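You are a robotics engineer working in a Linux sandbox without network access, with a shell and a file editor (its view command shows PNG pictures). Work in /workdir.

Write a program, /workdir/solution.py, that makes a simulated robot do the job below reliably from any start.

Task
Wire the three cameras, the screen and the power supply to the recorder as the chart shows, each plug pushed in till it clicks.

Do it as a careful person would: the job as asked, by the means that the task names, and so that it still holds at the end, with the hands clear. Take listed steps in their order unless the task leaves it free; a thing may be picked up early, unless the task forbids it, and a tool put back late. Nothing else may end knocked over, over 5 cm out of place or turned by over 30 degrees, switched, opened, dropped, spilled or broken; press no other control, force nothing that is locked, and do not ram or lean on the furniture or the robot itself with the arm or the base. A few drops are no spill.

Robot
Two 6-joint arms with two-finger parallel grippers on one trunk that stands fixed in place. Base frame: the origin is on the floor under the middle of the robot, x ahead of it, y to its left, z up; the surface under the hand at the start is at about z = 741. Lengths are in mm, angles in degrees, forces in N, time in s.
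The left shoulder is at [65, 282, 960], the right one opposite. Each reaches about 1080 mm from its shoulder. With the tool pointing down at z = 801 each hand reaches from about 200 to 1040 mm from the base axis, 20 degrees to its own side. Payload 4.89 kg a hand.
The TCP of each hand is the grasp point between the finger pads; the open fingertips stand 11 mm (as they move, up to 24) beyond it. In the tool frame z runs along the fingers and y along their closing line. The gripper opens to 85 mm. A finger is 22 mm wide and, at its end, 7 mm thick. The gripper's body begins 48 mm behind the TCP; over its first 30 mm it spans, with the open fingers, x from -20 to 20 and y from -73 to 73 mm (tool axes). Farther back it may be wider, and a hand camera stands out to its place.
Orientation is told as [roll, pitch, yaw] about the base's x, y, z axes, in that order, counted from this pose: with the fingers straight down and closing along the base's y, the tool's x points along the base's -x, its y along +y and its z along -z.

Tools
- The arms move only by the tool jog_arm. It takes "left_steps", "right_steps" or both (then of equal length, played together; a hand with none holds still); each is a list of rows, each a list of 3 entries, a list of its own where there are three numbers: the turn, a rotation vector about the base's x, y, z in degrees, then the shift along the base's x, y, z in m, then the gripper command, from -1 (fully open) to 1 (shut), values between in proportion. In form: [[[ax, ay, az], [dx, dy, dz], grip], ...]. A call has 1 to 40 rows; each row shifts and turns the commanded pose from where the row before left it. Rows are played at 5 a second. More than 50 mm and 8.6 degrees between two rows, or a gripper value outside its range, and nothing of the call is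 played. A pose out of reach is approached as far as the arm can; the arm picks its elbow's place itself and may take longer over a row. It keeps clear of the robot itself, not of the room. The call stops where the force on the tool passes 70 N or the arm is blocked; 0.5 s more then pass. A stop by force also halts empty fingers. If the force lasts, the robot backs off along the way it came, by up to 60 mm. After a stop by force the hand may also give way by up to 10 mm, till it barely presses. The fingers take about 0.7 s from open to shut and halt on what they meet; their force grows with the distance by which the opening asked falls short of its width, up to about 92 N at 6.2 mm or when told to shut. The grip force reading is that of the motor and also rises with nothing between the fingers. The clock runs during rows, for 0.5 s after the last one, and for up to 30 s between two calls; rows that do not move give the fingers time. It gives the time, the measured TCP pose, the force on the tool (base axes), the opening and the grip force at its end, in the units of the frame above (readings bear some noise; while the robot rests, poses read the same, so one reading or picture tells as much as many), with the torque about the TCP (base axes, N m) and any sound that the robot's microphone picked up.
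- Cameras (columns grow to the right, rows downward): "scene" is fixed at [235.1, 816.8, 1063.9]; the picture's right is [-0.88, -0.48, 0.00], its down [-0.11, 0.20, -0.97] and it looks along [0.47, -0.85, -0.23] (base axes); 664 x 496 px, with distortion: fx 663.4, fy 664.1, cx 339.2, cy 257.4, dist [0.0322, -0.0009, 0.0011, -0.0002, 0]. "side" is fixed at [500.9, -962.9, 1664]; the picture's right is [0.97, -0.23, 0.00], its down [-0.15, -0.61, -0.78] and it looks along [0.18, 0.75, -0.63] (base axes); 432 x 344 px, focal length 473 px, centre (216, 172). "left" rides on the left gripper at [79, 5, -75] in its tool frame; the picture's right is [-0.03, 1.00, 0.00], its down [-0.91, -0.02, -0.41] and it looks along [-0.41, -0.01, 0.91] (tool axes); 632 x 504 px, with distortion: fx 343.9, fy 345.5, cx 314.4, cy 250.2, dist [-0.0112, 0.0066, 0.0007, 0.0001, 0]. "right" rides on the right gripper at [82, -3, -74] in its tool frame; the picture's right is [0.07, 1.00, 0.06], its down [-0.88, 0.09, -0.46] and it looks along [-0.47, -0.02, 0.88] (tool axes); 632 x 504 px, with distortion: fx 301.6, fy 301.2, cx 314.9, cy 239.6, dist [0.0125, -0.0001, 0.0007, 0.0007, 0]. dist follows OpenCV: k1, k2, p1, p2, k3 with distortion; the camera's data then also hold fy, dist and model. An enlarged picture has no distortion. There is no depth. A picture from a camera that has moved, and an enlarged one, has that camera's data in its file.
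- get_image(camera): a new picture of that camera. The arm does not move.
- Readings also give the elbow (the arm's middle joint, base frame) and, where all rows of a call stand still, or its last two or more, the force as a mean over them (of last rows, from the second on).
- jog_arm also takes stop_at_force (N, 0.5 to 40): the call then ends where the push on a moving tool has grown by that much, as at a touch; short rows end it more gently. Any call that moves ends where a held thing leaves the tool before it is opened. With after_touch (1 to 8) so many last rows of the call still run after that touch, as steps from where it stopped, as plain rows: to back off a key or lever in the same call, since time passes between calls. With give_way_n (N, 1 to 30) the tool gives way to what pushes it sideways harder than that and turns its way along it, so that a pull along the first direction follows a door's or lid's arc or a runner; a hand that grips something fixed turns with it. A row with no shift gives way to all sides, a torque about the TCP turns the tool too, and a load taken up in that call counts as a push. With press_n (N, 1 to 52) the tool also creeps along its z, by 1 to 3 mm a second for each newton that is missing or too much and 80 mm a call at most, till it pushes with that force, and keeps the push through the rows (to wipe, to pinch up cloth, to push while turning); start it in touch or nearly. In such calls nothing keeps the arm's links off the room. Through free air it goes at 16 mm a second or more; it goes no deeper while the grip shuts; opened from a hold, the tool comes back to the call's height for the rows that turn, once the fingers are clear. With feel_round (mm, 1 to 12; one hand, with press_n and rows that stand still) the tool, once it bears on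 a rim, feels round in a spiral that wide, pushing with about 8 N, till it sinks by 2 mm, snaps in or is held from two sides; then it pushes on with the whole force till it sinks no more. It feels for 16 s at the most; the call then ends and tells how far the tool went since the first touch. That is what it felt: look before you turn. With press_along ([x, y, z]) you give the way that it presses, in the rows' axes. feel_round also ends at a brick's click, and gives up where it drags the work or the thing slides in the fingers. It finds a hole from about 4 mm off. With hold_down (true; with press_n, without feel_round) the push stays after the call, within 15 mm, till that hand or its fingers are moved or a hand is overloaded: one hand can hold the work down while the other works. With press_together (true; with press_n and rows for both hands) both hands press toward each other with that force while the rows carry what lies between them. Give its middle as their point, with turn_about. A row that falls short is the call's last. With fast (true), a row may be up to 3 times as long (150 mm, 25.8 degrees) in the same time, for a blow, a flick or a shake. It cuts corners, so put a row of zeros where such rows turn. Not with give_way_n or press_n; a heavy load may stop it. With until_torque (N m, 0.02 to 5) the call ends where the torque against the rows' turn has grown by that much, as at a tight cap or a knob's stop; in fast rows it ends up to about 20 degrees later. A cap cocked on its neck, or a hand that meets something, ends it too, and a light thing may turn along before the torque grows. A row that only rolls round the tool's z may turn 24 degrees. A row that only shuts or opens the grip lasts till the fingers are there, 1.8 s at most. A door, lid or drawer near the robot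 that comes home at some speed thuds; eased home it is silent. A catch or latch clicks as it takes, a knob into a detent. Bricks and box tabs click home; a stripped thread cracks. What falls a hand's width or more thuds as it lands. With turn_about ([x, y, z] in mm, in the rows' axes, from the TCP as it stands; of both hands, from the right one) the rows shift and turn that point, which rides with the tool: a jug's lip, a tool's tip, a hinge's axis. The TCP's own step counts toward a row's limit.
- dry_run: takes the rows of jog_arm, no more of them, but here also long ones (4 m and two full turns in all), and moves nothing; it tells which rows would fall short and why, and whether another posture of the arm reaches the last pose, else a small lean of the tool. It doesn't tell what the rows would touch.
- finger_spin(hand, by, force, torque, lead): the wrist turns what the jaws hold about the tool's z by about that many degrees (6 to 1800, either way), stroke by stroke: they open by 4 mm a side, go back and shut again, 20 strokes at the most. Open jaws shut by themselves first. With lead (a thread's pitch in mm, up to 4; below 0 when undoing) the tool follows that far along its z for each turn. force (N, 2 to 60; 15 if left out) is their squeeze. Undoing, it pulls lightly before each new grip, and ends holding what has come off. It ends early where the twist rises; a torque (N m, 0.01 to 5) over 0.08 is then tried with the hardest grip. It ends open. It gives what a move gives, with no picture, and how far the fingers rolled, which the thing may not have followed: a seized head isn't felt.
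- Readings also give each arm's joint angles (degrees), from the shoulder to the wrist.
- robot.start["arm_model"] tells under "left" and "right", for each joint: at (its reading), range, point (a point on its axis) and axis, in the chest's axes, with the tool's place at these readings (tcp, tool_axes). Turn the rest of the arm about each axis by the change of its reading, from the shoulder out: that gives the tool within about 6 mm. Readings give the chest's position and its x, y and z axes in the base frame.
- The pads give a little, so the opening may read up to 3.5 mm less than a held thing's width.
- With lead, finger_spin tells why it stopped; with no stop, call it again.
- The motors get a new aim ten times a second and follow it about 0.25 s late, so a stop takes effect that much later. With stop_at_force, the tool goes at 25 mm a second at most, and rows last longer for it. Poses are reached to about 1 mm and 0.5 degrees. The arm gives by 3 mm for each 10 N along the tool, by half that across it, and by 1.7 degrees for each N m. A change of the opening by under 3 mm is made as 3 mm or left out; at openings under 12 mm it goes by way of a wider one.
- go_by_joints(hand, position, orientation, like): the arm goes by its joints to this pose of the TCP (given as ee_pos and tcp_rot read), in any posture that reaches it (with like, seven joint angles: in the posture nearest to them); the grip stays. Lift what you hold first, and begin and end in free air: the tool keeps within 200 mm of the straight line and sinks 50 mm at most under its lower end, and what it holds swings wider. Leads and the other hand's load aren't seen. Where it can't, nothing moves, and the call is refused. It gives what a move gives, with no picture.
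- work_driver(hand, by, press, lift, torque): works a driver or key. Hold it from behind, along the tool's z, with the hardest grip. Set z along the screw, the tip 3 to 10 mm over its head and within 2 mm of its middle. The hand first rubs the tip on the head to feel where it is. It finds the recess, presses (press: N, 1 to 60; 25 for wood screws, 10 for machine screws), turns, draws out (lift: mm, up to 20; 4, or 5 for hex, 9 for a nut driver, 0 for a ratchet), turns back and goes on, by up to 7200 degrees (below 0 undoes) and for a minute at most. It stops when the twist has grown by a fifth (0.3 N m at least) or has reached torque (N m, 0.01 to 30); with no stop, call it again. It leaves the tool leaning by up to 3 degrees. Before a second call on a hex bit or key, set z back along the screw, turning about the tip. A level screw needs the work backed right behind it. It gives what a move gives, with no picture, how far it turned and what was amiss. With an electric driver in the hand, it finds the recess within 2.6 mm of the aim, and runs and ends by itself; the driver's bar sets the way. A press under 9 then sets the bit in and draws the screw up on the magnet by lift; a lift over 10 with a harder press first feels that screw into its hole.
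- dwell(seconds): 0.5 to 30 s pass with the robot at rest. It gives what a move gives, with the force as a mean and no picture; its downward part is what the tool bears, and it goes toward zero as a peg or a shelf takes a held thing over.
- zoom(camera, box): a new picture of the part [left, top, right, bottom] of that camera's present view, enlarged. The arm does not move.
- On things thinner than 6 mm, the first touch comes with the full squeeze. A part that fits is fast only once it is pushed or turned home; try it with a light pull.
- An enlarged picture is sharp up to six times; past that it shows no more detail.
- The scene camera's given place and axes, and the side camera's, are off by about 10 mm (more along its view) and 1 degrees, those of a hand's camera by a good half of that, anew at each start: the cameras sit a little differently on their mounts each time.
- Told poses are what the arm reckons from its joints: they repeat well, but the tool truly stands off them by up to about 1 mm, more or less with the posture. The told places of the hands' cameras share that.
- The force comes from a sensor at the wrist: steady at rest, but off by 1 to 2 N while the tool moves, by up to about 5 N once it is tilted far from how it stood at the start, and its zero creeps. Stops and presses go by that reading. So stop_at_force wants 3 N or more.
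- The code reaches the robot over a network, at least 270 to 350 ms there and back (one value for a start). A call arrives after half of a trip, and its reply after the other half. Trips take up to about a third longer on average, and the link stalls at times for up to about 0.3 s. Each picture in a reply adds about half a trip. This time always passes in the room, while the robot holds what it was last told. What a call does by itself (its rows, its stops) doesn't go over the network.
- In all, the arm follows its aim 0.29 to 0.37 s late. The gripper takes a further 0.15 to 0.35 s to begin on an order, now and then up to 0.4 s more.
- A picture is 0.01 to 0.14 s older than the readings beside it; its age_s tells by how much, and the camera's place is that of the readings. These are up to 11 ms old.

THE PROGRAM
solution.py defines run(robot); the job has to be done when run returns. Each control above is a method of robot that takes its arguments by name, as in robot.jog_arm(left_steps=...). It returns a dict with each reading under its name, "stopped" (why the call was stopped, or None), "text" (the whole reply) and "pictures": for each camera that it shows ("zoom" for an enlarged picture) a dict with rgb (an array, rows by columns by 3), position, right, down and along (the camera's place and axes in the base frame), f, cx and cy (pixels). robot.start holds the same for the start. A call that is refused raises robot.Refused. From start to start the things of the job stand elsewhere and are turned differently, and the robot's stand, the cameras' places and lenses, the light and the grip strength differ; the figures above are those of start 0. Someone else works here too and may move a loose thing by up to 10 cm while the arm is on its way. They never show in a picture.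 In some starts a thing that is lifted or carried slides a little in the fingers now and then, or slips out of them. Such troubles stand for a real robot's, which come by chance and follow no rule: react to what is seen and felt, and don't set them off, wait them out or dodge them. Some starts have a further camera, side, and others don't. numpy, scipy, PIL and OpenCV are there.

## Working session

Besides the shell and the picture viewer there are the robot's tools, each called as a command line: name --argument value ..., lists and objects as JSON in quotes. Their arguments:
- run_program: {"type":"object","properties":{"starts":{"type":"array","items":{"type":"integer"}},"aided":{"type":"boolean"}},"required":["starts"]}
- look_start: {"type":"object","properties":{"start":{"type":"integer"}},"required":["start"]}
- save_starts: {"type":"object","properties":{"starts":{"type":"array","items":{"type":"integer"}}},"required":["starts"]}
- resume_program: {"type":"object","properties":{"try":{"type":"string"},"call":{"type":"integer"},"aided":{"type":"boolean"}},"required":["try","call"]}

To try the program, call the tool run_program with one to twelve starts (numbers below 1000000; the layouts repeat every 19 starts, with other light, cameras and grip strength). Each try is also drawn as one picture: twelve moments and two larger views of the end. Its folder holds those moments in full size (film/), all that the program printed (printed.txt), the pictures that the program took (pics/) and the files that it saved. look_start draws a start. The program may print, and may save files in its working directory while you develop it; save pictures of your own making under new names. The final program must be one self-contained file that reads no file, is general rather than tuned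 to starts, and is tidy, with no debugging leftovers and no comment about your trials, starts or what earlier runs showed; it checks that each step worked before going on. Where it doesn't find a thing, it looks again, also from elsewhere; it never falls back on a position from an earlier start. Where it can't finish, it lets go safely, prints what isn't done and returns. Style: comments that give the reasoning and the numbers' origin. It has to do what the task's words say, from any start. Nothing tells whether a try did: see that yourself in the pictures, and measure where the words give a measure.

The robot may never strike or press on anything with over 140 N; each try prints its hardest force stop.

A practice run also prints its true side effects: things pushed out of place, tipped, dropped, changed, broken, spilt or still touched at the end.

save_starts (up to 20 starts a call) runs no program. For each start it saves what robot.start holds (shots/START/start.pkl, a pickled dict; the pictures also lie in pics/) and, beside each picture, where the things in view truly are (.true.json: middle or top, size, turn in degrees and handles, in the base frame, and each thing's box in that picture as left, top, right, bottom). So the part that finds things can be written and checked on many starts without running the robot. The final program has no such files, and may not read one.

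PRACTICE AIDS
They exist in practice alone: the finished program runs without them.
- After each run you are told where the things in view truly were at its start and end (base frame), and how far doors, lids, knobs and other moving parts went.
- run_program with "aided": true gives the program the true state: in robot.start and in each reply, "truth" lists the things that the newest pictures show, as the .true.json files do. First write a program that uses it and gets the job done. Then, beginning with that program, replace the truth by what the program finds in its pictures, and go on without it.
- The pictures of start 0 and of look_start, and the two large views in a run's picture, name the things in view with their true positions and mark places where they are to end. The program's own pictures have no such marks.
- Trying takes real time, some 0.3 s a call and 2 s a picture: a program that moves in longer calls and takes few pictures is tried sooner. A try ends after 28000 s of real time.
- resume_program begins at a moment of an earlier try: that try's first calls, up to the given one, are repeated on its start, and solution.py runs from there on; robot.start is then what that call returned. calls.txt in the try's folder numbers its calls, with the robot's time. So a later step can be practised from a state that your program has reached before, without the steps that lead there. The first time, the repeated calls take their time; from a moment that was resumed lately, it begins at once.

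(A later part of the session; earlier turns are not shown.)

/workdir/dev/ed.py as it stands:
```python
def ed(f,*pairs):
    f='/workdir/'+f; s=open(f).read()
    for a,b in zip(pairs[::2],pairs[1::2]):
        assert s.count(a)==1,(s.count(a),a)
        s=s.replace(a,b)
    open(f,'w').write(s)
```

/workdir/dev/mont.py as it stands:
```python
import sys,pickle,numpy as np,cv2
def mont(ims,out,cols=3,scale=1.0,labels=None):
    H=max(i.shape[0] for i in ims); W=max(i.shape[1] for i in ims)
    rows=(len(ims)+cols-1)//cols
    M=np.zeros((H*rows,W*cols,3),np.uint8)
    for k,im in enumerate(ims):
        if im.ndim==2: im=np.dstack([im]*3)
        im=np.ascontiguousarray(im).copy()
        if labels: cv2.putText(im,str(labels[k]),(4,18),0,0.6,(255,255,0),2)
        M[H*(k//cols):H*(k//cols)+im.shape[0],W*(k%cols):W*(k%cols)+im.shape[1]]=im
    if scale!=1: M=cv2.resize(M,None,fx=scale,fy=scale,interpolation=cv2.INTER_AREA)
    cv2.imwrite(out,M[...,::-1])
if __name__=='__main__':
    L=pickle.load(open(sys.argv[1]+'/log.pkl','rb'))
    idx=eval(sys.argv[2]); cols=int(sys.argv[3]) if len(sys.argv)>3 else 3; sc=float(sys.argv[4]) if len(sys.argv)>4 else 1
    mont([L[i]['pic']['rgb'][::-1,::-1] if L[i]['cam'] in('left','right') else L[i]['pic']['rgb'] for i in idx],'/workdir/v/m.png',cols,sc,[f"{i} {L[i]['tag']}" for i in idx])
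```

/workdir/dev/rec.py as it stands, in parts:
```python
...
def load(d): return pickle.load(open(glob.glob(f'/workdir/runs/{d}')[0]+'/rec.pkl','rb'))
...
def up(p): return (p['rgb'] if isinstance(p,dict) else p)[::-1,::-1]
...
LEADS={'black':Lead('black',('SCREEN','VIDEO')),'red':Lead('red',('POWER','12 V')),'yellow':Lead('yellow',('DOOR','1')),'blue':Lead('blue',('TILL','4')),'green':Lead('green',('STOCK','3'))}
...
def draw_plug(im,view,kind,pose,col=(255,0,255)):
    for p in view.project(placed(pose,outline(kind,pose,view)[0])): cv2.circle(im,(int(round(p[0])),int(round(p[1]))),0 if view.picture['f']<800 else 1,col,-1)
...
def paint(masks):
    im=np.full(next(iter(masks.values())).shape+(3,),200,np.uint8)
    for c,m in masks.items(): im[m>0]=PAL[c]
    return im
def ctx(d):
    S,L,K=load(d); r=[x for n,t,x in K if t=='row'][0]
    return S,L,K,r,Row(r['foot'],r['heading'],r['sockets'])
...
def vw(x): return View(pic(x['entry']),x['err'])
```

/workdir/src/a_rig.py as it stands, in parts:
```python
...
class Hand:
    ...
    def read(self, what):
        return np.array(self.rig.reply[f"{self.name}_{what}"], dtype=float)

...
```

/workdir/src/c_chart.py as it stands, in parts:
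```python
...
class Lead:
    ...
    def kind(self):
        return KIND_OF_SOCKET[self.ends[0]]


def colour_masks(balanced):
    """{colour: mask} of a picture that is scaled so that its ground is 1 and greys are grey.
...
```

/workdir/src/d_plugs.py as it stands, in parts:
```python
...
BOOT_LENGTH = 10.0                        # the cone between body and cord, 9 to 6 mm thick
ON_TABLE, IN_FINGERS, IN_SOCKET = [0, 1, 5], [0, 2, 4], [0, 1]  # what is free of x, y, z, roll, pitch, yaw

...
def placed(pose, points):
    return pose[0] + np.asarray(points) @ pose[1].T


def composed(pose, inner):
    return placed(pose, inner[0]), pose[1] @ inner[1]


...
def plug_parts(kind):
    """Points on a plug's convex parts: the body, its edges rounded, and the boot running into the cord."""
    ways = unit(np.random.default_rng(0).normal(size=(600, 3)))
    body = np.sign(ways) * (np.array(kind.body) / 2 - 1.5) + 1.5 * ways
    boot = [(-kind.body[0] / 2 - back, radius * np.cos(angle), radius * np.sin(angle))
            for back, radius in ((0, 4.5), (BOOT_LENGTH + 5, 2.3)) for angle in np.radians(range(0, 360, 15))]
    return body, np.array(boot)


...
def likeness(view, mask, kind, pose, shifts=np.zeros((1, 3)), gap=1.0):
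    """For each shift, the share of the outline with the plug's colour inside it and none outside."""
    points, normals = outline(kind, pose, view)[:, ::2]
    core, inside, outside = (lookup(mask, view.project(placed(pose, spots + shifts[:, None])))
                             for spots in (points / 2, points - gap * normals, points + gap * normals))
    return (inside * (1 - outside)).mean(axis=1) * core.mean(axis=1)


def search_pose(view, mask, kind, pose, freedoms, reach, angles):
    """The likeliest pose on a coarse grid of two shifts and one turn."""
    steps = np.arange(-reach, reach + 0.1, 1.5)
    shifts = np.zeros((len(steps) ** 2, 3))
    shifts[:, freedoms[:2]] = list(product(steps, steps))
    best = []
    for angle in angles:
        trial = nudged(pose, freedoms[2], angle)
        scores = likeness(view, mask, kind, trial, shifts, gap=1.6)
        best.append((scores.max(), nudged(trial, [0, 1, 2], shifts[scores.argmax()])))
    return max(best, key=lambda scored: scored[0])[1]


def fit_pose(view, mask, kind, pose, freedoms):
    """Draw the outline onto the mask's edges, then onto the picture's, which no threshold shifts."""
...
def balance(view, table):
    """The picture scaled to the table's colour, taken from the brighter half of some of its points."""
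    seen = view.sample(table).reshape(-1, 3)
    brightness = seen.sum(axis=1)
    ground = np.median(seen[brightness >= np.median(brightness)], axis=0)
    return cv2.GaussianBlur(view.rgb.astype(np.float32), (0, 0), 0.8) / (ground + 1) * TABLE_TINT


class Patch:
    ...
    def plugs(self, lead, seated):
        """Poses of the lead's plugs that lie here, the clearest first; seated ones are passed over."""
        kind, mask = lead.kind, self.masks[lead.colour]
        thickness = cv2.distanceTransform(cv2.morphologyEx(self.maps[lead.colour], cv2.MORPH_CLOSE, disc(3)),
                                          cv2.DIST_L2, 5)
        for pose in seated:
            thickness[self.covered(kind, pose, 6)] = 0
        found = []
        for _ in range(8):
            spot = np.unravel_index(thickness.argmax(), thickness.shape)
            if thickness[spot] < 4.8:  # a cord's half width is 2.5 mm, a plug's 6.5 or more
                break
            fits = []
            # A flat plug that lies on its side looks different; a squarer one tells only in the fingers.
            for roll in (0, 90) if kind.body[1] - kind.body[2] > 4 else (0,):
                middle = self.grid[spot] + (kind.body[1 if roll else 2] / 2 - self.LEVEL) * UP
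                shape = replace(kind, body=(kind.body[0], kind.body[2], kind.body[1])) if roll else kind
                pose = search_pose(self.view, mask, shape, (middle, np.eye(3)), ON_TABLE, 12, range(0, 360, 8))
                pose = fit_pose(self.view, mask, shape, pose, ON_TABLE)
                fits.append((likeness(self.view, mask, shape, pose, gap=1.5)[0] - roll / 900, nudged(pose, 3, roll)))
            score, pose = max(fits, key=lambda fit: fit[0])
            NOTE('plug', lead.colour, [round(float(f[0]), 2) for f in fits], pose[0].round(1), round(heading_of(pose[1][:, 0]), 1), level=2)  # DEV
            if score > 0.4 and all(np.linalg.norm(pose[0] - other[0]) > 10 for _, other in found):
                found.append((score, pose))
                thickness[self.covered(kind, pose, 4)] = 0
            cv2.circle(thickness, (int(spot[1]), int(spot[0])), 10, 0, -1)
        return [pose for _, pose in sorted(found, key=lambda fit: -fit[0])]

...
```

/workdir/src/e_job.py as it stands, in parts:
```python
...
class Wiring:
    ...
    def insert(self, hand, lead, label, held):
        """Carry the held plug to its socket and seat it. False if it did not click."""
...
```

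View /workdir/v/a.png

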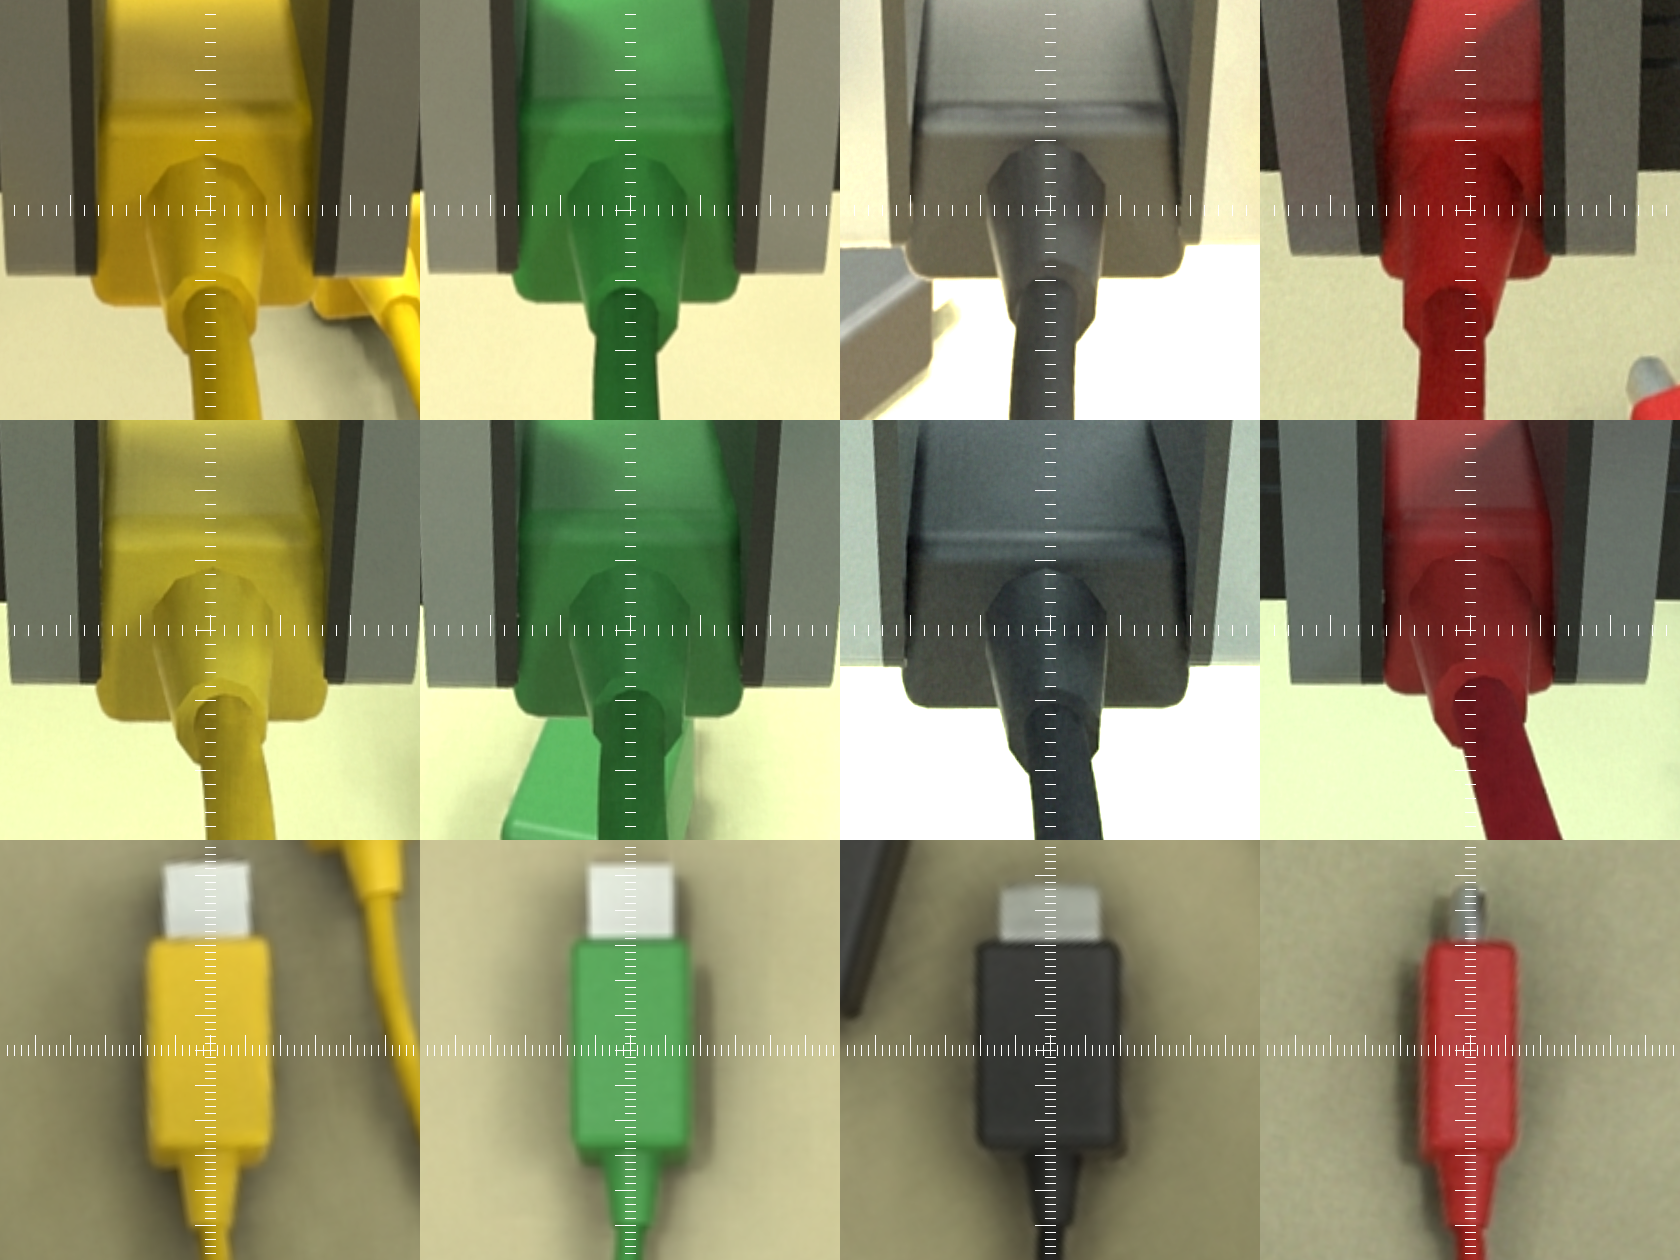

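```bash
cd /workdir && for s in 3 12; do grep -h "hold" runs/009_start$s/notes.txt | sed 's/.*expected \(\[[^]]*\]\).*/\1/' | tr '\n' ' '; echo; done; grep -h "width" runs/009_start*/notes.txt | grep -v jog | awk '{printf "%s ", $3}'; echo; grep -h -A6 "== black" runs/009_start*/notes.txt | grep -v "jog\|hold\|^--" | cut -c1-170; grep -h jog runs/009_start*/notes.txt | sed 's/.*) \[/[/' | sed 's/row [0-9]*//' | cut -c1-250 | sort | uniq -c
```

```text
[-1.0, 0.1, 0.3, 0.1, 0.0, -0.3] [-1.2, 0.2, 0.1, -0.3, 0.0, -0.2] [-0.7, -0.3, -0.3, -0.2, 0.0, -0.2] [-0.9, 0.3, -0.0, 0.5, 0.0, -0.4] [-0.4, 0.1, 0.0, -0.1, 0.0, -0.0] [-1.0, 0.4, -0.4, -0.1, -2.0, -0.2] [-1.4, -0.2, 1.0, -0.1, -2.0, -0.1] [-0.5, -0.0, -0.2, 0.2, 0.0, -0.1] [0.3, -0.1, -2.8, 0.1, 9.0, -0.2] [-0.2, -0.1, -2.9, 0.1, 11.0, 0.7] [0.4, 0.6, -2.4, 0.2, 8.0, 1.1] [0.2, 0.4, -0.7, 0.3, 0.0, -0.3] [-1.3, 0.5, -0.9, 0.2, 0.0, -0.3] [-1.4, 0.5, 0.9, 0.3, -5.0, 0.3] [-0.9, 0.1, -0.7, 0.6, 0.0, -0.4] [-0.8, -0.0, -0.5, 0.5, 0.0, 0.1] [6.8, -0.1, -34.6, -0.1, 5.0, 1.8] [-0.9, 0.4, 0.2, -0.1, 0.0, -0.1] [-0.3, -0.1, 0.1, -0.2, 0.0, 0.6] [-0.6, 0.1, -0.2, -0.3, 0.0, -0.5] [-0.4, 0.6, 0.1, 0.1, 0.0, -0.3] [-0.2, 0.3, 0.4, 0.1, 0.0, -0.3] [-0.7, -0.1, -0.4, 0.4, 0.0, -0.5] [-0.5, 0.1, -0.5, 0.1, 0.0, -0.2] [-1.0, -0.1, -0.4, -0.1, 0.0, -0.3] [-0.6, -0.2, -0.3, 0.2, 0.0, -0.2] [-0.6, 0.4, -0.3, 0.1, 0.0, -0.2] [-0.2, -0.0, 0.0, 0.0, 0.0, -0.1] 
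[-0.7, 0.2, 0.3, 0.1, 0.0, 0.2] [-0.4, -0.0, 0.4, 0.2, 0.0, 0.0] [-0.6, -0.4, -0.3, 0.1, 0.0, -0.2] [-1.4, -0.2, 0.1, 0.2, 0.0, -0.0] [-0.4, -0.5, -0.0, -0.1, 0.0, 0.0] [-0.5, 0.3, -0.1, -0.1, -1.0, -0.1] [-0.1, 0.2, 0.2, 0.3, 0.0, -0.2] [0.2, -0.3, -1.7, 0.1, 5.0, 0.0] [-0.9, 0.1, 0.1, 0.6, -1.0, -0.2] [-0.1, 0.4, -0.3, 0.6, 0.0, 0.0] [-0.2, -0.4, -0.1, 0.2, 0.0, -0.1] [0.4, -0.7, 0.7, 0.5, 0.0, -0.1] [0.4, 0.1, 0.3, -0.2, 0.0, 0.1] [-0.6, -0.6, 0.1, -0.1, 0.0, -0.1] [0.5, 0.4, -1.0, -0.3, 3.0, -0.9] [0.3, 0.3, -0.4, -0.2, 2.0, 0.1] [-0.4, -0.4, -0.0, 0.0, 0.0, 0.2] [0.0, -0.4, 0.4, -0.2, 0.0, -0.2] [-0.6, -0.5, 0.2, 0.2, 0.0, -0.1] [-0.1, -0.2, 0.1, 0.3, 0.0, 0.0] [-0.9, 0.2, 0.0, 0.3, 0.0, 0.0] [-0.1, 0.6, 0.1, 0.2, 0.0, 0.0] [-0.9, -0.2, 0.2, 0.1, 0.0, 0.2] 
16.8 16.8 16.8 16.8 17.3 16.8 16.8 width width 16.8 17.3 16.8 16.8 17.3 21.1 20.8 13.1 12.8 width 17.3 16.8 17.3 16.8 16.8 16.8 16.8 16.9 17.3 16.9 16.9 16.9 16.9 width 17.3 17.3 16.9 18.0 17.6 17.3 21.2 20.9 20.9 20.9 22.3 20.9 13.0 13.3 13.0 13.0 16.9 16.9 13.3 13.0 13.0 13.3 
[508] == black SCREEN left [769. -20. 744.] -11 off [-0.3, -0.5, 0.5, 0.0, 0.0, -0.4] crowd 0 clear True
[513] width 21.1 short [-1.3 -0.4 -0.1]
[537] == black VIDEO right [676. -44. 744.] -39 off [-0.2, -1.1, 0.5, 0.0, 0.0, 0.3] crowd 0 clear True
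[542] width 20.8 short [-0.2 -0.4  0.5]
[562] == black VIDEO right [756. -12. 752.] -28 off [-0.8, 0.3, 0.2, 0.0, 0.0, -0.6] crowd 0 clear True
[567] width 21.2 short [ 1.4  0.5 -0.6]
[571] sight VIDEO [-0.   -0.06 -0.94]
[573] entered 0.6 [-0.5 -0.2  2.1]
[599] == black VIDEO right [758. -13. 752.] -18 off [-1.1, 0.4, 0.2, 0.0, 0.0, 0.4] crowd 0 clear True
[604] width 20.9 short [-0.9 -1.8  1.5]
[608] sight VIDEO [ 0.    0.01 -0.82]
[610] entered 0.2 [ 3.3  2.4 -2.4]
[629] == black SCREEN left [803.  12. 752.] -36 off [-0.7, -0.3, 0.2, 0.0, 0.0, 0.7] crowd 0 clear True
[634] width 20.9 short [-0.3 -0.  -0.7]
[638] sight SCREEN [ 0.01  0.29 -0.29]
[640] entered -0.3 [0.1 0.5 0.8]
[663] == black SCREEN left [869. 134. 752.] 1 off [-0.1, 0.6, 0.2, 0.0, 0.0, 0.4] crowd 0 clear True
[668] width 20.9 short [2.1 2.4 0.8]
[704] == black SCREEN left [880. 140. 752.] 8 off [6.4, 1.6, -34.8, 0.0, 3.0, 2.1] crowd 0 clear True
[709] width 22.3 short [-0.1 -0.8 -0.9]
[739] == black SCREEN left [869. 148. 752.] 11 off [-0.8, 0.5, 0.2, 0.0, 0.0, -0.3] crowd 0 clear True
[744] width 20.9 short [ 0.3 -0.6  0.2]
      2 ["stopped in  (left hand): the force on the tool changed by as much as was asked; the commanded pose now lies on the row's line, as far along as the tool got"]
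     11 ["stopped in  (right hand): the force on the tool changed by as much as was asked; the commanded pose now lies on the row's line, as far along as the tool got"]
      2 ['hardest press of base, trunk or arm so far: 42 N', 'stops so far: 2', "stopped in  (right hand): the force on the tool changed by as much as was asked; the commanded pose now lies on the row's line, as far along as the tool got"]
    105 ['hardest press of base, trunk or arm so far: 42 N', 'stops so far: 2']
      6 ['heard: snap', 'stops so far: 1']
      3 ['heard: snap', 'stops so far: 1, the hardest at 77 N']
      6 ['heard: snap']
      1 ['stops so far: 1', "stopped in  (left hand): the force on the tool changed by as much as was asked; the commanded pose now lies on the row's line, as far along as the tool got"]
      4 ['stops so far: 1', "stopped in  (right hand): the force on the tool changed by as much as was asked; the commanded pose now lies on the row's line, as far along as the tool got"]
    282 ['stops so far: 1']
      6 ['stops so far: 1, the hardest at 77 N', "stopped in  (left hand): the force on the tool changed by as much as was asked; the commanded pose now lies on the row's line, as far along as the tool got"]
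      1 ['stops so far: 1, the hardest at 77 N', 'stopped in  (left hand): the force on the tool passed its limit at 77 N (the readings are from after the stop); the commanded pose is now the measured one']
    331 ['stops so far: 1, the hardest at 77 N']
      1 ['the left tool went since the first touch: [5.8, -0.9, 5.6]', 'stopped in  (left hand): it sank and bears again, or is held from two sides; the commanded pose is now the measured one']
      1 ['the left tool went since the first touch: [5.9, -3.4, 2.2]', 'stops so far: 1, the hardest at 77 N', 'stopped in  (left hand): it sank and bears again, or is held from two sides; the commanded pose is now the measured one']
      1 ['the right forearm leant on something, up to 19 N', 'stops so far: 1']
      1 ['the right forearm leant on something, up to 65 N', 'hardest press of base, trunk or arm so far: 42 N', 'stops so far: 2', 'stopped in  (right hand): the arm was blocked (forearm on something outside); the commanded pose is now the measured one']
      1 ['the right forearm leant on something, up to 71 N', 'stops so far: 1', 'stopped in  (right hand): the arm was blocked (forearm on something outside); the commanded pose is now the measured one']
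      1 ['the right forearm leant on something, up to 9 N', 'hardest press of base, trunk or arm so far: 42 N', 'stops so far: 2']
      1 ['the right tool went since the first touch: [1.8, 1.7, 0.2]']
      1 ['the right tool went since the first touch: [5.8, -1.1, 4.6]', 'stopped in  (right hand): it sank and bears again, or is held from two sides; the commanded pose is now the measured one']
```

```bash
cd /workdir && grep -h -B2 "forearm leant" runs/009_start12/notes2.txt | cut -c1-230; grep -h -B3 "passed its limit" runs/009_start3/notes2.txt | cut -c1-200; cat > /tmp/t.py <<'E'
exec(open('dev/rec.py').read())
S,L,K,r,row=ctx('009_start12'); print(row.foot,row.heading)
for i,l in enumerate(L):
    if 'leant' in l[2]['text']: print(i+1,l[2]['time_s'],l[2]['right_joint angles'],l[2]['right_elbow'])
E
python /tmp/t.py; ls runs/009_start12/film
```

```text
[239]   jog 284.8 ('r', [646.4, -318.1, 822.5], [-0.1, -20.2, -5.0], 'F', [0.3, 0.6, -0.4], 'w', 16.8) []
[240] hold [0.13 0.21] expected [-1.4, -0.2, 0.1, 0.2, 0.0, -0.0] fits [[3.7, -0.7, -2.7, 1.8, 0.0, -0.0], [-2.1, -0.8, -17.3, -51.6, 0.0, -0.2]]
[241]   jog 288.0 ('r', [720.7, -323.9, 820.5], [-0.3, -70.8, -5.0], 'F', [-0.8, -0.5, -0.6], 'w', 16.8) ['the right forearm leant on something, up to 71 N', 'stops so far: 1', 'stopped in row 9 (right hand): the arm was blocked (
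[242]   jog 289.3 ('r', [720.5, -323.8, 821.9], [-0.2, -70.7, -5.0], 'F', [-0.8, -0.8, -0.5], 'w', 16.8) ['the right forearm leant on something, up to 19 N', 'stops so far: 1']
--
[652]   jog 977.9 ('r', [643.0, -316.2, 823.2], [-0.3, -20.0, -4.7], 'F', [0.3, 0.5, 0.1], 'w', 16.8) ['stops so far: 1']
[653] hold [0.17 0.33] expected [-0.4, -0.4, -0.0, 0.0, 0.0, 0.2] fits [[10.0, -1.4, -5.2, 6.6, 0.0, 0.2], [4.7, -1.4, -16.1, -46.8, 0.0, -0.1]]
[654]   jog 981.3 ('r', [716.3, -320.8, 801.9], [-0.5, -66.9, -4.6], 'F', [-0.8, -0.1, -0.2], 'w', 17.3) ['the right forearm leant on something, up to 65 N', 'hardest press of base, trunk or arm so far: 42 N', 'stops so far: 2', '
[655]   jog 982.8 ('r', [716.5, -321.5, 822.8], [-0.5, -66.8, -4.7], 'F', [-0.7, -0.7, -0.7], 'w', 17.3) ['the right forearm leant on something, up to 9 N', 'hardest press of base, trunk or arm so far: 42 N', 'stops so far: 2']
[651]   jog 1085.7 ('l', [866.3, 141.0, 809.7], [0.3, -14.2, -0.9], 'F', [-8.1, 1.2, -0.1], 'w', 21.2) []
[652]   jog 1087.4 ('l', [864.4, 141.4, 808.4], [0.4, -16.3, -1.2], 'F', [-2.2, 1.9, -2.9], 'w', 21.2) ["stopped in row 4 (left hand): the force on the tool changed by as much as was asked; the comman
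[653]   jog 1089.2 ('l', [865.2, 141.5, 809.9], [0.2, -13.9, -1.4], 'F', [16.1, -5.8, -43.7], 'w', 21.2) []
[654]   jog 1090.6 ('l', [860.5, 138.4, 810.2], [0.9, -15.1, -5.3], 'F', [-1.3, 3.6, -2.7], 'w', 21.2) ['stops so far: 1, the hardest at 77 N', 'stopped in row 3 (left hand): the force on the tool pas
[ 817.96 -170.16  737.03] -5.013592549374128
241 288.0 [-2.3, 56.4, 0.0, 117.5, 244.7, 92.8, 0.9] [414.2, -427.1, 1194.9]
242 289.3 [-2.2, 56.1, 0.0, 117.7, 244.5, 92.9, 0.9] [413.0, -427.0, 1197.1]
654 981.3 [-2.0, 56.4, 0.0, 118.2, 241.5, 92.9, 1.0] [414.0, -425.1, 1195.0]
655 982.8 [-2.0, 53.2, 0.0, 119.3, 239.3, 92.9, 1.1] [400.1, -424.9, 1215.0]
00_0s.png
01_38s.png
02_89s.png
03_131s.png
04_209s.png
05_289s.png
06_449s.png
07_616s.png
08_759s.png
09_891s.png
10_1096s.png
11_1243s.png
```

View /workdir/runs/009_start12/film.png

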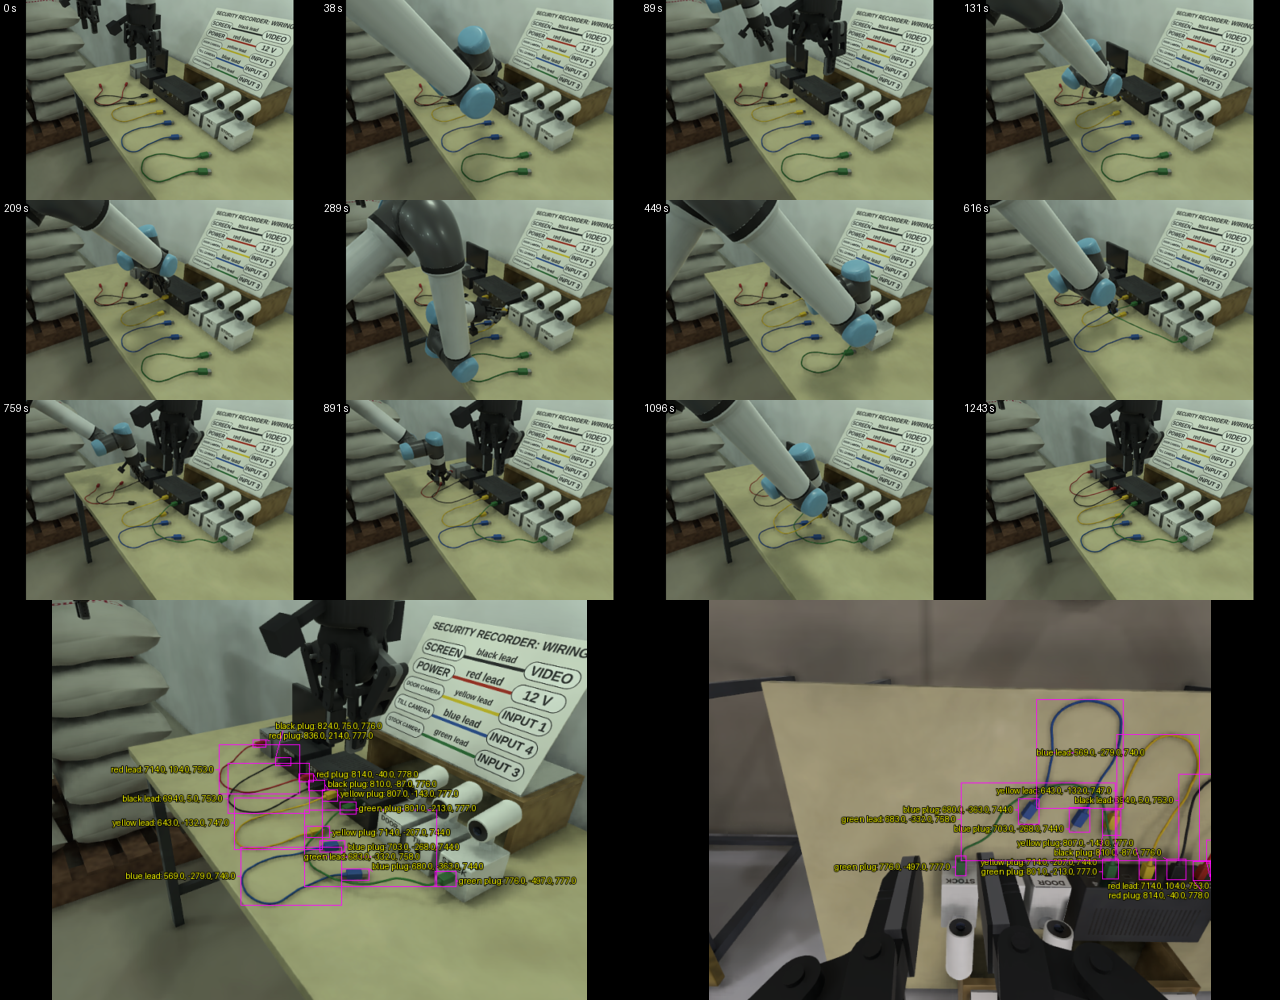

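```bash
cd /workdir && cat > /tmp/e.py <<'E'
import sys; sys.path.insert(0,'dev')
from ed import ed
ed('src/d_plugs.py','(np.array(kind.body) / 2 - 1.5) + 1.5 * ways','(np.array(kind.body) / 2 - 2) + 2 * ways',
'ON_TABLE, IN_FINGERS, IN_SOCKET = [0, 1, 5], [0, 2, 4], [0, 1]','ON_TABLE, IN_FINGERS, IN_SOCKET = [0, 1, 5], [1, 2, 4], [0, 1]',
'''    steps = np.arange(-reach, reach + 0.1, 1.5)
    shifts = np.zeros((len(steps) ** 2, 3))
    shifts[:, freedoms[:2]] = list(product(steps, steps))
''','''    spots = list(product(*(np.arange(-reach, reach + 0.1, step) for reach in reaches)))
    shifts = np.zeros((len(spots), 3))
    shifts[:, freedoms[:2]] = spots
''','freedoms, reach, angles):','freedoms, reaches, step, angles):','shifts, gap=1.6)','shifts, gap=step)',
'ON_TABLE, 12, range(0, 360, 8))','ON_TABLE, (12, 12), 1.5, range(0, 360, 8))')
E
python /tmp/e.py; cat > /tmp/t.py <<'E'
exec(open('dev/rec.py').read())
D=pickle.load(open('/tmp/d9.pkl','rb')); ims=[];ms=[];R={}
for x in D:
    if x['tag']!='hold': continue
    c=x['colour']; v=vw(x); e=composed(x['pose'],x['held']); im=v.rgb.copy(); k=LEADS[c].kind
    M=colour_masks(balance(v,placed(e,[list(product(range(-36,-21,2),range(-20,21,2),[-18]))]))); m=np.float32(M[c])
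    g=search_pose(v,m,k,e,IN_FINGERS,(0,8),1,range(-24,25,3)); f=fit_pose(v,m,k,g,IN_FINGERS)
    t=min([t for t in x['entry'][2]['truth'] if t['name']==c+' plug'],key=lambda t:np.linalg.norm(t['centre']-e[0]))
    d=(placed(f,[(k.nose[0]-10)/2,0,0])-t['centre'])@e[1]; pit=np.degrees(np.arcsin(f[1][2,0]))
    sc=likeness(v,m,k,f,gap=1)[0]
    print(x['run'][9:],x['n'],c,round(sc,2),d.round(1),'pitch',round(pit,1),90-t['tilt'],'tip moved',((placed(f,[27,0,0])-placed(e,[27,0,0]))@e[1]).round(1))
    key=(x['run'],c)
    if key not in R or 90-t['tilt']>10:
        R[key]=1; draw_plug(im,v,k,f); ims.append(up(im)[60:-80,160:-160]); ms.append(up(paint(M))[60:-80,160:-160])
mont(ims[:6]+ms[:6]+ims[5:]+ms[5:],'v/a.png',6,.9)
E
python /tmp/t.py
```

```text
3 144 yellow 0.72 [-1.   0.  -0.2] pitch -0.9 0 tip moved [-0.  -0.1 -1. ]
3 177 yellow 0.9 [-1.2  0.6 -0.3] pitch -1.7 0 tip moved [-0.   0.4 -1. ]
3 212 yellow 0.88 [-0.7  0.1  0. ] pitch -2.1 0 tip moved [-0.   0.4 -0.6]
3 250 yellow 0.85 [-0.9  0.6  0.3] pitch -1.0 0 tip moved [-0.   0.4 -0.4]
3 284 green 0.76 [-0.4  0.8 -0.2] pitch -0.9 0 tip moved [-0.   0.6 -0.6]
3 315 green 0.88 [-1.   0.5 -0.5] pitch -0.1 -2 tip moved [-0.   0.2 -0.1]
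3 365 green 0.9 [-1.4  0.5  0.1] pitch -0.2 -2 tip moved [-0.   0.8 -0.9]
3 399 blue 0.91 [-0.5  0.2 -1. ] pitch -0.9 0 tip moved [-0.   0.3 -1.3]
3 432 blue 0.82 [ 0.5  0.6 -1.6] pitch -9.6 9 tip moved [-0.1  0.7 -3. ]
3 468 blue 0.95 [ 0.4 -0.2 -0.5] pitch -12.5 11 tip moved [-0.1 -0.1 -3.2]
3 503 blue 0.95 [ 0.5  1.3 -1.4] pitch -7.7 8 tip moved [-0.1  0.7 -2.4]
3 536 blue 0.91 [ 0.2  0.9 -0.8] pitch -0.9 0 tip moved [-0.   0.6 -0.6]
3 569 black 0.27 [-1.4  1.4 -1.5] pitch -6.9 0 tip moved [-0.3  0.9 -4. ]
3 606 black 0.3 [-1.4  1.   0.9] pitch 4.2 -5 tip moved [-0.1  0.5  1.9]
3 636 black 0.28 [-1.   0.3 -1.4] pitch -4.5 0 tip moved [-0.2  0.2 -3.2]
3 670 black 0.34 [-0.8  0.5 -0.5] pitch 0.2 0 tip moved [ 0.   0.5 -0.1]
3 711 black 0.04 [  4.2  -1.1 -39.6] pitch -40.9 5 tip moved [ -9.4  -0.9 -23.1]
3 746 black 0.32 [-0.9  0.8 -0.3] pitch -3.3 0 tip moved [-0.1  0.4 -2.1]
3 774 red 0.5 [-0.3 -0.   0.5] pitch -0.9 0 tip moved [-0.   0.1  0.1]
3 809 red 0.51 [-0.7  0.3  0.3] pitch -0.2 0 tip moved [-0.   0.2  0.5]
3 847 red 0.49 [-0.4  0.5 -0. ] pitch -0.2 0 tip moved [-0.  -0.1 -0.2]
3 879 red 0.49 [-0.2  0.6  0.3] pitch -0.6 0 tip moved [-0.   0.3 -0.4]
3 911 yellow 0.89 [-0.7  0.1 -0.6] pitch -1.1 0 tip moved [-0.   0.2 -0.9]
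3 943 yellow 0.73 [-0.5  1.3 -0.7] pitch -0.7 0 tip moved [-0.   1.2 -0.5]
3 976 red 0.59 [-0.9  1.4 -0.3] pitch -0.7 0 tip moved [ 0.   1.5 -0.1]
3 1009 red 0.52 [-0.6 -0.1  0.1] pitch -1.0 0 tip moved [ 0.   0.  -0.2]
3 1044 red 0.5 [-0.6  0.6 -0.1] pitch -0.4 0 tip moved [-0.   0.2 -0.1]
3 1080 red 0.52 [-0.2  0.3  0.3] pitch -0.7 0 tip moved [-0.   0.3 -0.1]
12 144 yellow 0.48 [-0.7  0.   0.2] pitch -0.1 0 tip moved [ 0.  -0.2 -0.1]
12 179 yellow 0.51 [-0.4  0.3  0.1] pitch -0.0 0 tip moved [-0.   0.3 -0.3]
12 207 yellow 0.69 [-0.6 -0.3  0.3] pitch -0.2 0 tip moved [0.  0.1 0.5]
12 240 yellow 0.77 [-1.4 -0.3  0.1] pitch -0.2 0 tip moved [ 0.  -0.1 -0.2]
12 260 yellow 0.72 [-0.4 -0.1  0.1] pitch 0.1 0 tip moved [0.  0.3 0.2]
12 295 yellow 0.77 [-0.5  0.3 -0.1] pitch 1.7 -1 tip moved [-0.  -0.   0.7]
12 329 green 0.74 [-0.1  0.2  0.4] pitch -0.3 0 tip moved [-0.   0.  -0.1]
12 391 green 0.67 [ 0.8 -0.4 -0.8] pitch -3.8 5 tip moved [ 0.6 -0.1 -0.8]
12 420 blue 0.92 [-0.5 -0.4  1.8] pitch -11.7 -1 tip moved [-0.2 -0.5 -3.7]
12 439 blue 0.91 [ 0.5 -0.2  1.6] pitch -12.1 0 tip moved [-0.1 -0.6 -3.7]
12 458 blue 0.92 [ 0.2 -0.8  1.6] pitch -12.2 0 tip moved [-0.2 -0.4 -3.8]
12 477 blue 0.92 [ 0.7 -0.7  2. ] pitch -11.8 0 tip moved [-0.3  0.  -4.1]
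12 515 black 0.31 [0.4 0.3 0.3] pitch 0.8 0 tip moved [-0.   0.2  0.5]
12 544 black 0.27 [-0.9 -0.6  1.6] pitch 8.7 0 tip moved [-0.6  0.1  5.6]
12 573 red 0.92 [ 0.6  0.3 -0.5] pitch -2.3 3 tip moved [ 0.1 -0.1 -0.4]
12 604 red 0.87 [0.4 0.6 0.6] pitch -1.7 2 tip moved [0.1 0.3 0.3]
12 653 yellow 0.73 [-0.4 -0.3  0.4] pitch -0.3 0 tip moved [0.  0.1 0.2]
12 673 yellow 0.75 [ 0.  -0.3 -0.1] pitch 0.1 0 tip moved [-0.   0.1 -0.3]
12 707 yellow 0.79 [-0.6 -0.2 -0.1] pitch 0.2 0 tip moved [ 0.   0.3 -0.2]
12 742 blue 0.9 [ 0.4 -0.5  2.2] pitch -13.0 0 tip moved [-0.2 -0.3 -3.7]
12 761 blue 0.87 [-0.4 -0.4  2.1] pitch -11.6 0 tip moved [-0.1 -0.5 -3.2]
12 780 blue 0.92 [0.4 0.2 2.2] pitch -12.3 0 tip moved [-0.1 -0.4 -3.4]
12 800 blue 0.91 [-0.4 -0.9  2.4] pitch -12.0 0 tip moved [-0.1 -0.6 -3.1]
```

View /workdir/v/a.png

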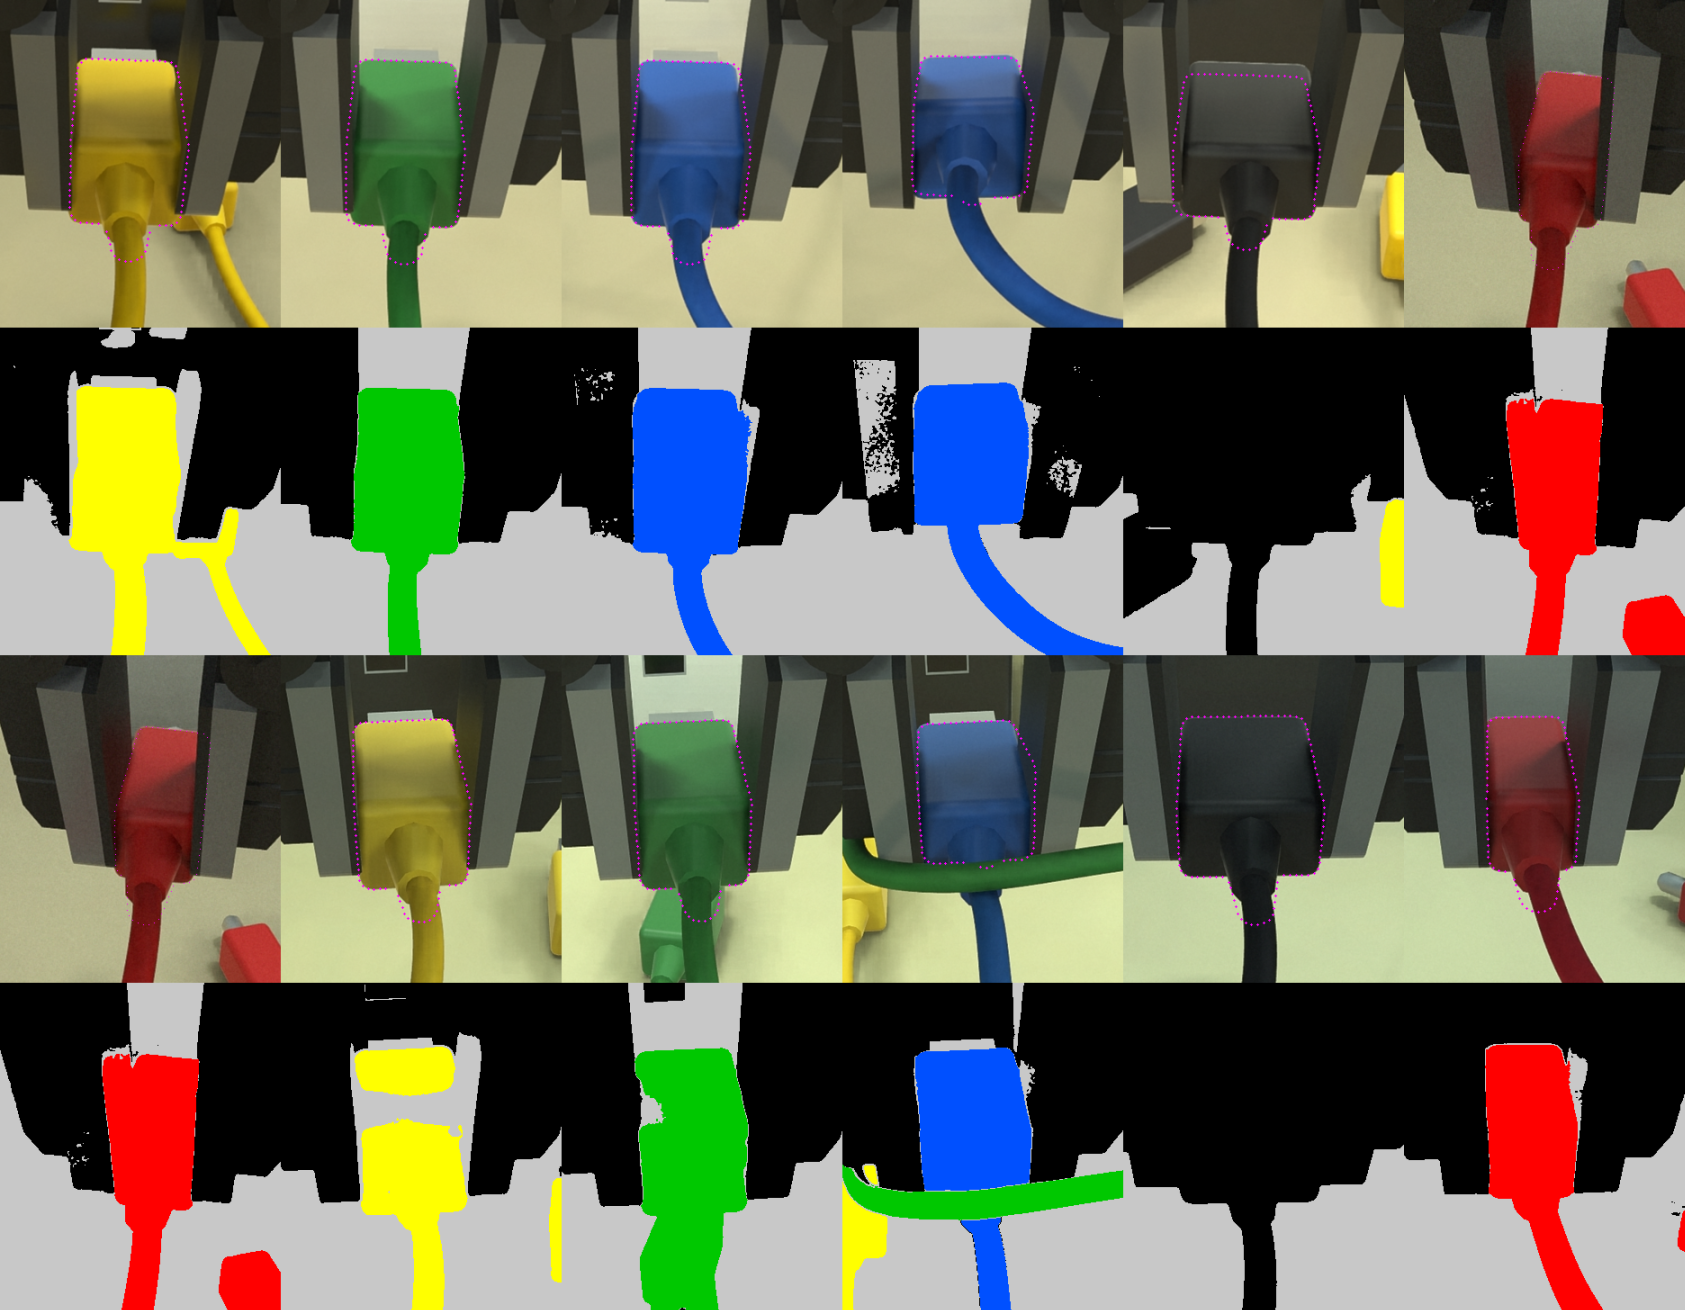

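```bash
cd /workdir && grep -h -B1 -A5 "\] draw" runs/009_start*/notes2.txt | cut -c1-175; for s in 3 12; do grep -h "\] push \|entered" runs/009_start$s/notes2.txt | awk '/entered/{printf "\n%s ", $1} /push/{gsub(/\[ */,"",$0); printf "%s:%d%s ", $3, $4, ($NF=="1"?"*":"")}' | grep "\*"; done
```

```text
[350] == green 3 right [ 710. -491.  745.] -25 off [-1.1, -0.5, 0.5, 0.0, 0.0, 0.2] crowd 11 clear True
[351] draw right grip [-37.  -0.  17.] by [ 0. 40.  0.] 20
[352]   jog 468.8 ('r', [676.7, -475.3, 871.9], [-0.1, -0.1, -27.9], 'F', [0.5, 0.4, 0.6], 'w', 16.0) ['stops so far: 1']
[353]   jog 470.4 ('r', [676.5, -474.9, 821.4], [-0.1, -0.1, -27.9], 'F', [-0.1, 0.3, 0.9], 'w', 16.0) ['stops so far: 1']
[354]   jog 474.1 ('r', [677.0, -475.0, 761.0], [-0.1, 0.0, -27.9], 'F', [0.0, 0.5, 3.4], 'w', 16.0) ['stops so far: 1']
[355]   jog 476.3 ('r', [676.9, -474.9, 760.8], [0.0, 0.0, -27.9], 'F', [0.4, 0.5, 3.3], 'w', 2.9) ['stops so far: 1']
[355] cord width 2.9
--
[367] == green 3 right [ 709. -460.  745.] -14 off [-0.3, -0.8, -1.5, 0.0, 5.0, 0.2] crowd 30 clear True
[368] draw right grip [-37.  -1.  17.] by [ 0. 40.  0.] 9
[369]   jog 499.8 ('r', [672.8, -452.2, 872.9], [-0.2, -0.2, -7.8], 'F', [0.2, 0.7, 1.2], 'w', 16.8) ['stops so far: 1']
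[370]   jog 501.3 ('r', [673.1, -452.1, 823.3], [-0.2, -0.2, -7.8], 'F', [-0.2, 0.4, 1.0], 'w', 16.8) ['stops so far: 1']
[371]   jog 505.0 ('r', [672.6, -451.9, 761.8], [-0.2, -0.2, -7.8], 'F', [-0.3, 1.0, 0.5], 'w', 16.8) ['stops so far: 1']
[372]   jog 506.9 ('r', [672.7, -451.9, 761.9], [-0.2, -0.2, -7.8], 'F', [-0.3, 1.2, 0.6], 'w', 2.4) ['stops so far: 1']
[372] cord width 2.4
--
[628] == yellow DOOR right [ 734. -211.  745.] -5 off [-1.0, -0.7, 0.5, 0.0, 0.0, 0.0] crowd 18 clear True
[629] draw right grip [-37.   1.  17.] by [-30.  30.   0.] 0
[630]   jog 937.8 ('r', [697.9, -207.7, 872.7], [-0.3, -0.1, -8.2], 'F', [0.5, 1.0, 0.6], 'w', 16.0) ['stops so far: 1']
[631]   jog 939.3 ('r', [698.1, -207.8, 822.8], [-0.3, 0.0, -8.2], 'F', [0.1, 0.2, 1.0], 'w', 16.0) ['stops so far: 1']
[632]   jog 943.1 ('r', [699.4, -207.6, 764.9], [-0.4, -0.2, -8.2], 'F', [0.4, 0.9, 3.0], 'w', 16.0) ['stops so far: 1', "stopped in row 14 (right hand): the force on the tool
[633]   jog 944.5 ('r', [699.4, -207.6, 765.9], [-0.3, -0.1, -8.2], 'F', [-0.2, 0.9, 1.1], 'w', 16.0) ['stops so far: 1']
[634]   jog 946.4 ('r', [699.5, -207.6, 765.9], [-0.3, -0.1, -8.2], 'F', [-0.4, 0.6, 0.9], 'w', 3.2) ['stops so far: 1']
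--
[343] == green 3 right [ 736. -317.  753.] 10 off [-0.2, 0.3, -0.8, 0.0, 1.0, 0.1] crowd 21 clear True
[344] draw right grip [-37.  -2.  17.] by [-10.  70.   0.] -11
[345]   jog 499.9 ('r', [700.4, -326.0, 881.3], [0.1, 0.0, 25.2], 'F', [0.1, -0.5, -0.2], 'w', 15.5) []
[346]   jog 501.6 ('r', [700.3, -325.9, 831.2], [0.1, 0.0, 25.1], 'F', [0.0, -0.4, 0.0], 'w', 15.5) []
[347]   jog 505.5 ('r', [700.3, -325.6, 770.3], [0.1, 0.0, 25.1], 'F', [-0.5, -1.9, 0.2], 'w', 15.5) []
[348]   jog 507.4 ('r', [700.3, -325.6, 770.3], [0.1, 0.0, 25.1], 'F', [0.0, -1.8, 0.3], 'w', 0.7) []
[348] cord width 0.7
[288] 3.9:-3 2.6:-5 0.5:-6 0.1:-10 -0.4:-18 -0.9:-21 -1.9:-21 -2.5:-28 -3.7:-29 -6.4:-29* 
[610] 6.2:-11 4.7:-12 4.6:-16 3.0:-18 1.5:-21* 1.4:-26* 
[750] 6.2:-13 4.0:-12 3.8:-18 3.6:-22 3.4:-31 2.2:-30 -0.3:-31* 
[183] 2.9:-5 1.8:-8 0.9:-12 -0.1:-16 -1.1:-18 -1.3:-23 -5.4:-17* 
[333] 3.6:-4 1.4:-4 0.7:-9 -0.3:-12 -2.4:-11 -2.7:-17 -5.0:-15* 
[395] 4.0:-5 1.7:-6 1.3:-8 1.2:-15 0.1:-18 -1.5:-19 -1.6:-24 -6.4:-16* 
[519] 5.5:-8 3.9:-11 2.3:-10 -0.5:-11* -0.6:-16* -0.7:-20* -1.4:-26* 
[548] 6.2:-12 6.1:-20 3.6:-16 0.3:-15* -0.1:-19* -0.1:-23* -1.4:-26* 
[577] 3.5:-2 2.3:-4 1.0:-7 0.5:-11 -0.6:-15 -2.7:-13 -4.6:-15* -4.7:-20* -5.1:-25* 
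[608] 3.2:-2 2.2:-4 1.2:-7 -0.0:-12 -0.8:-16 -1.8:-18 -3.3:-18 -4.8:-22* -5.0:-26* 
```

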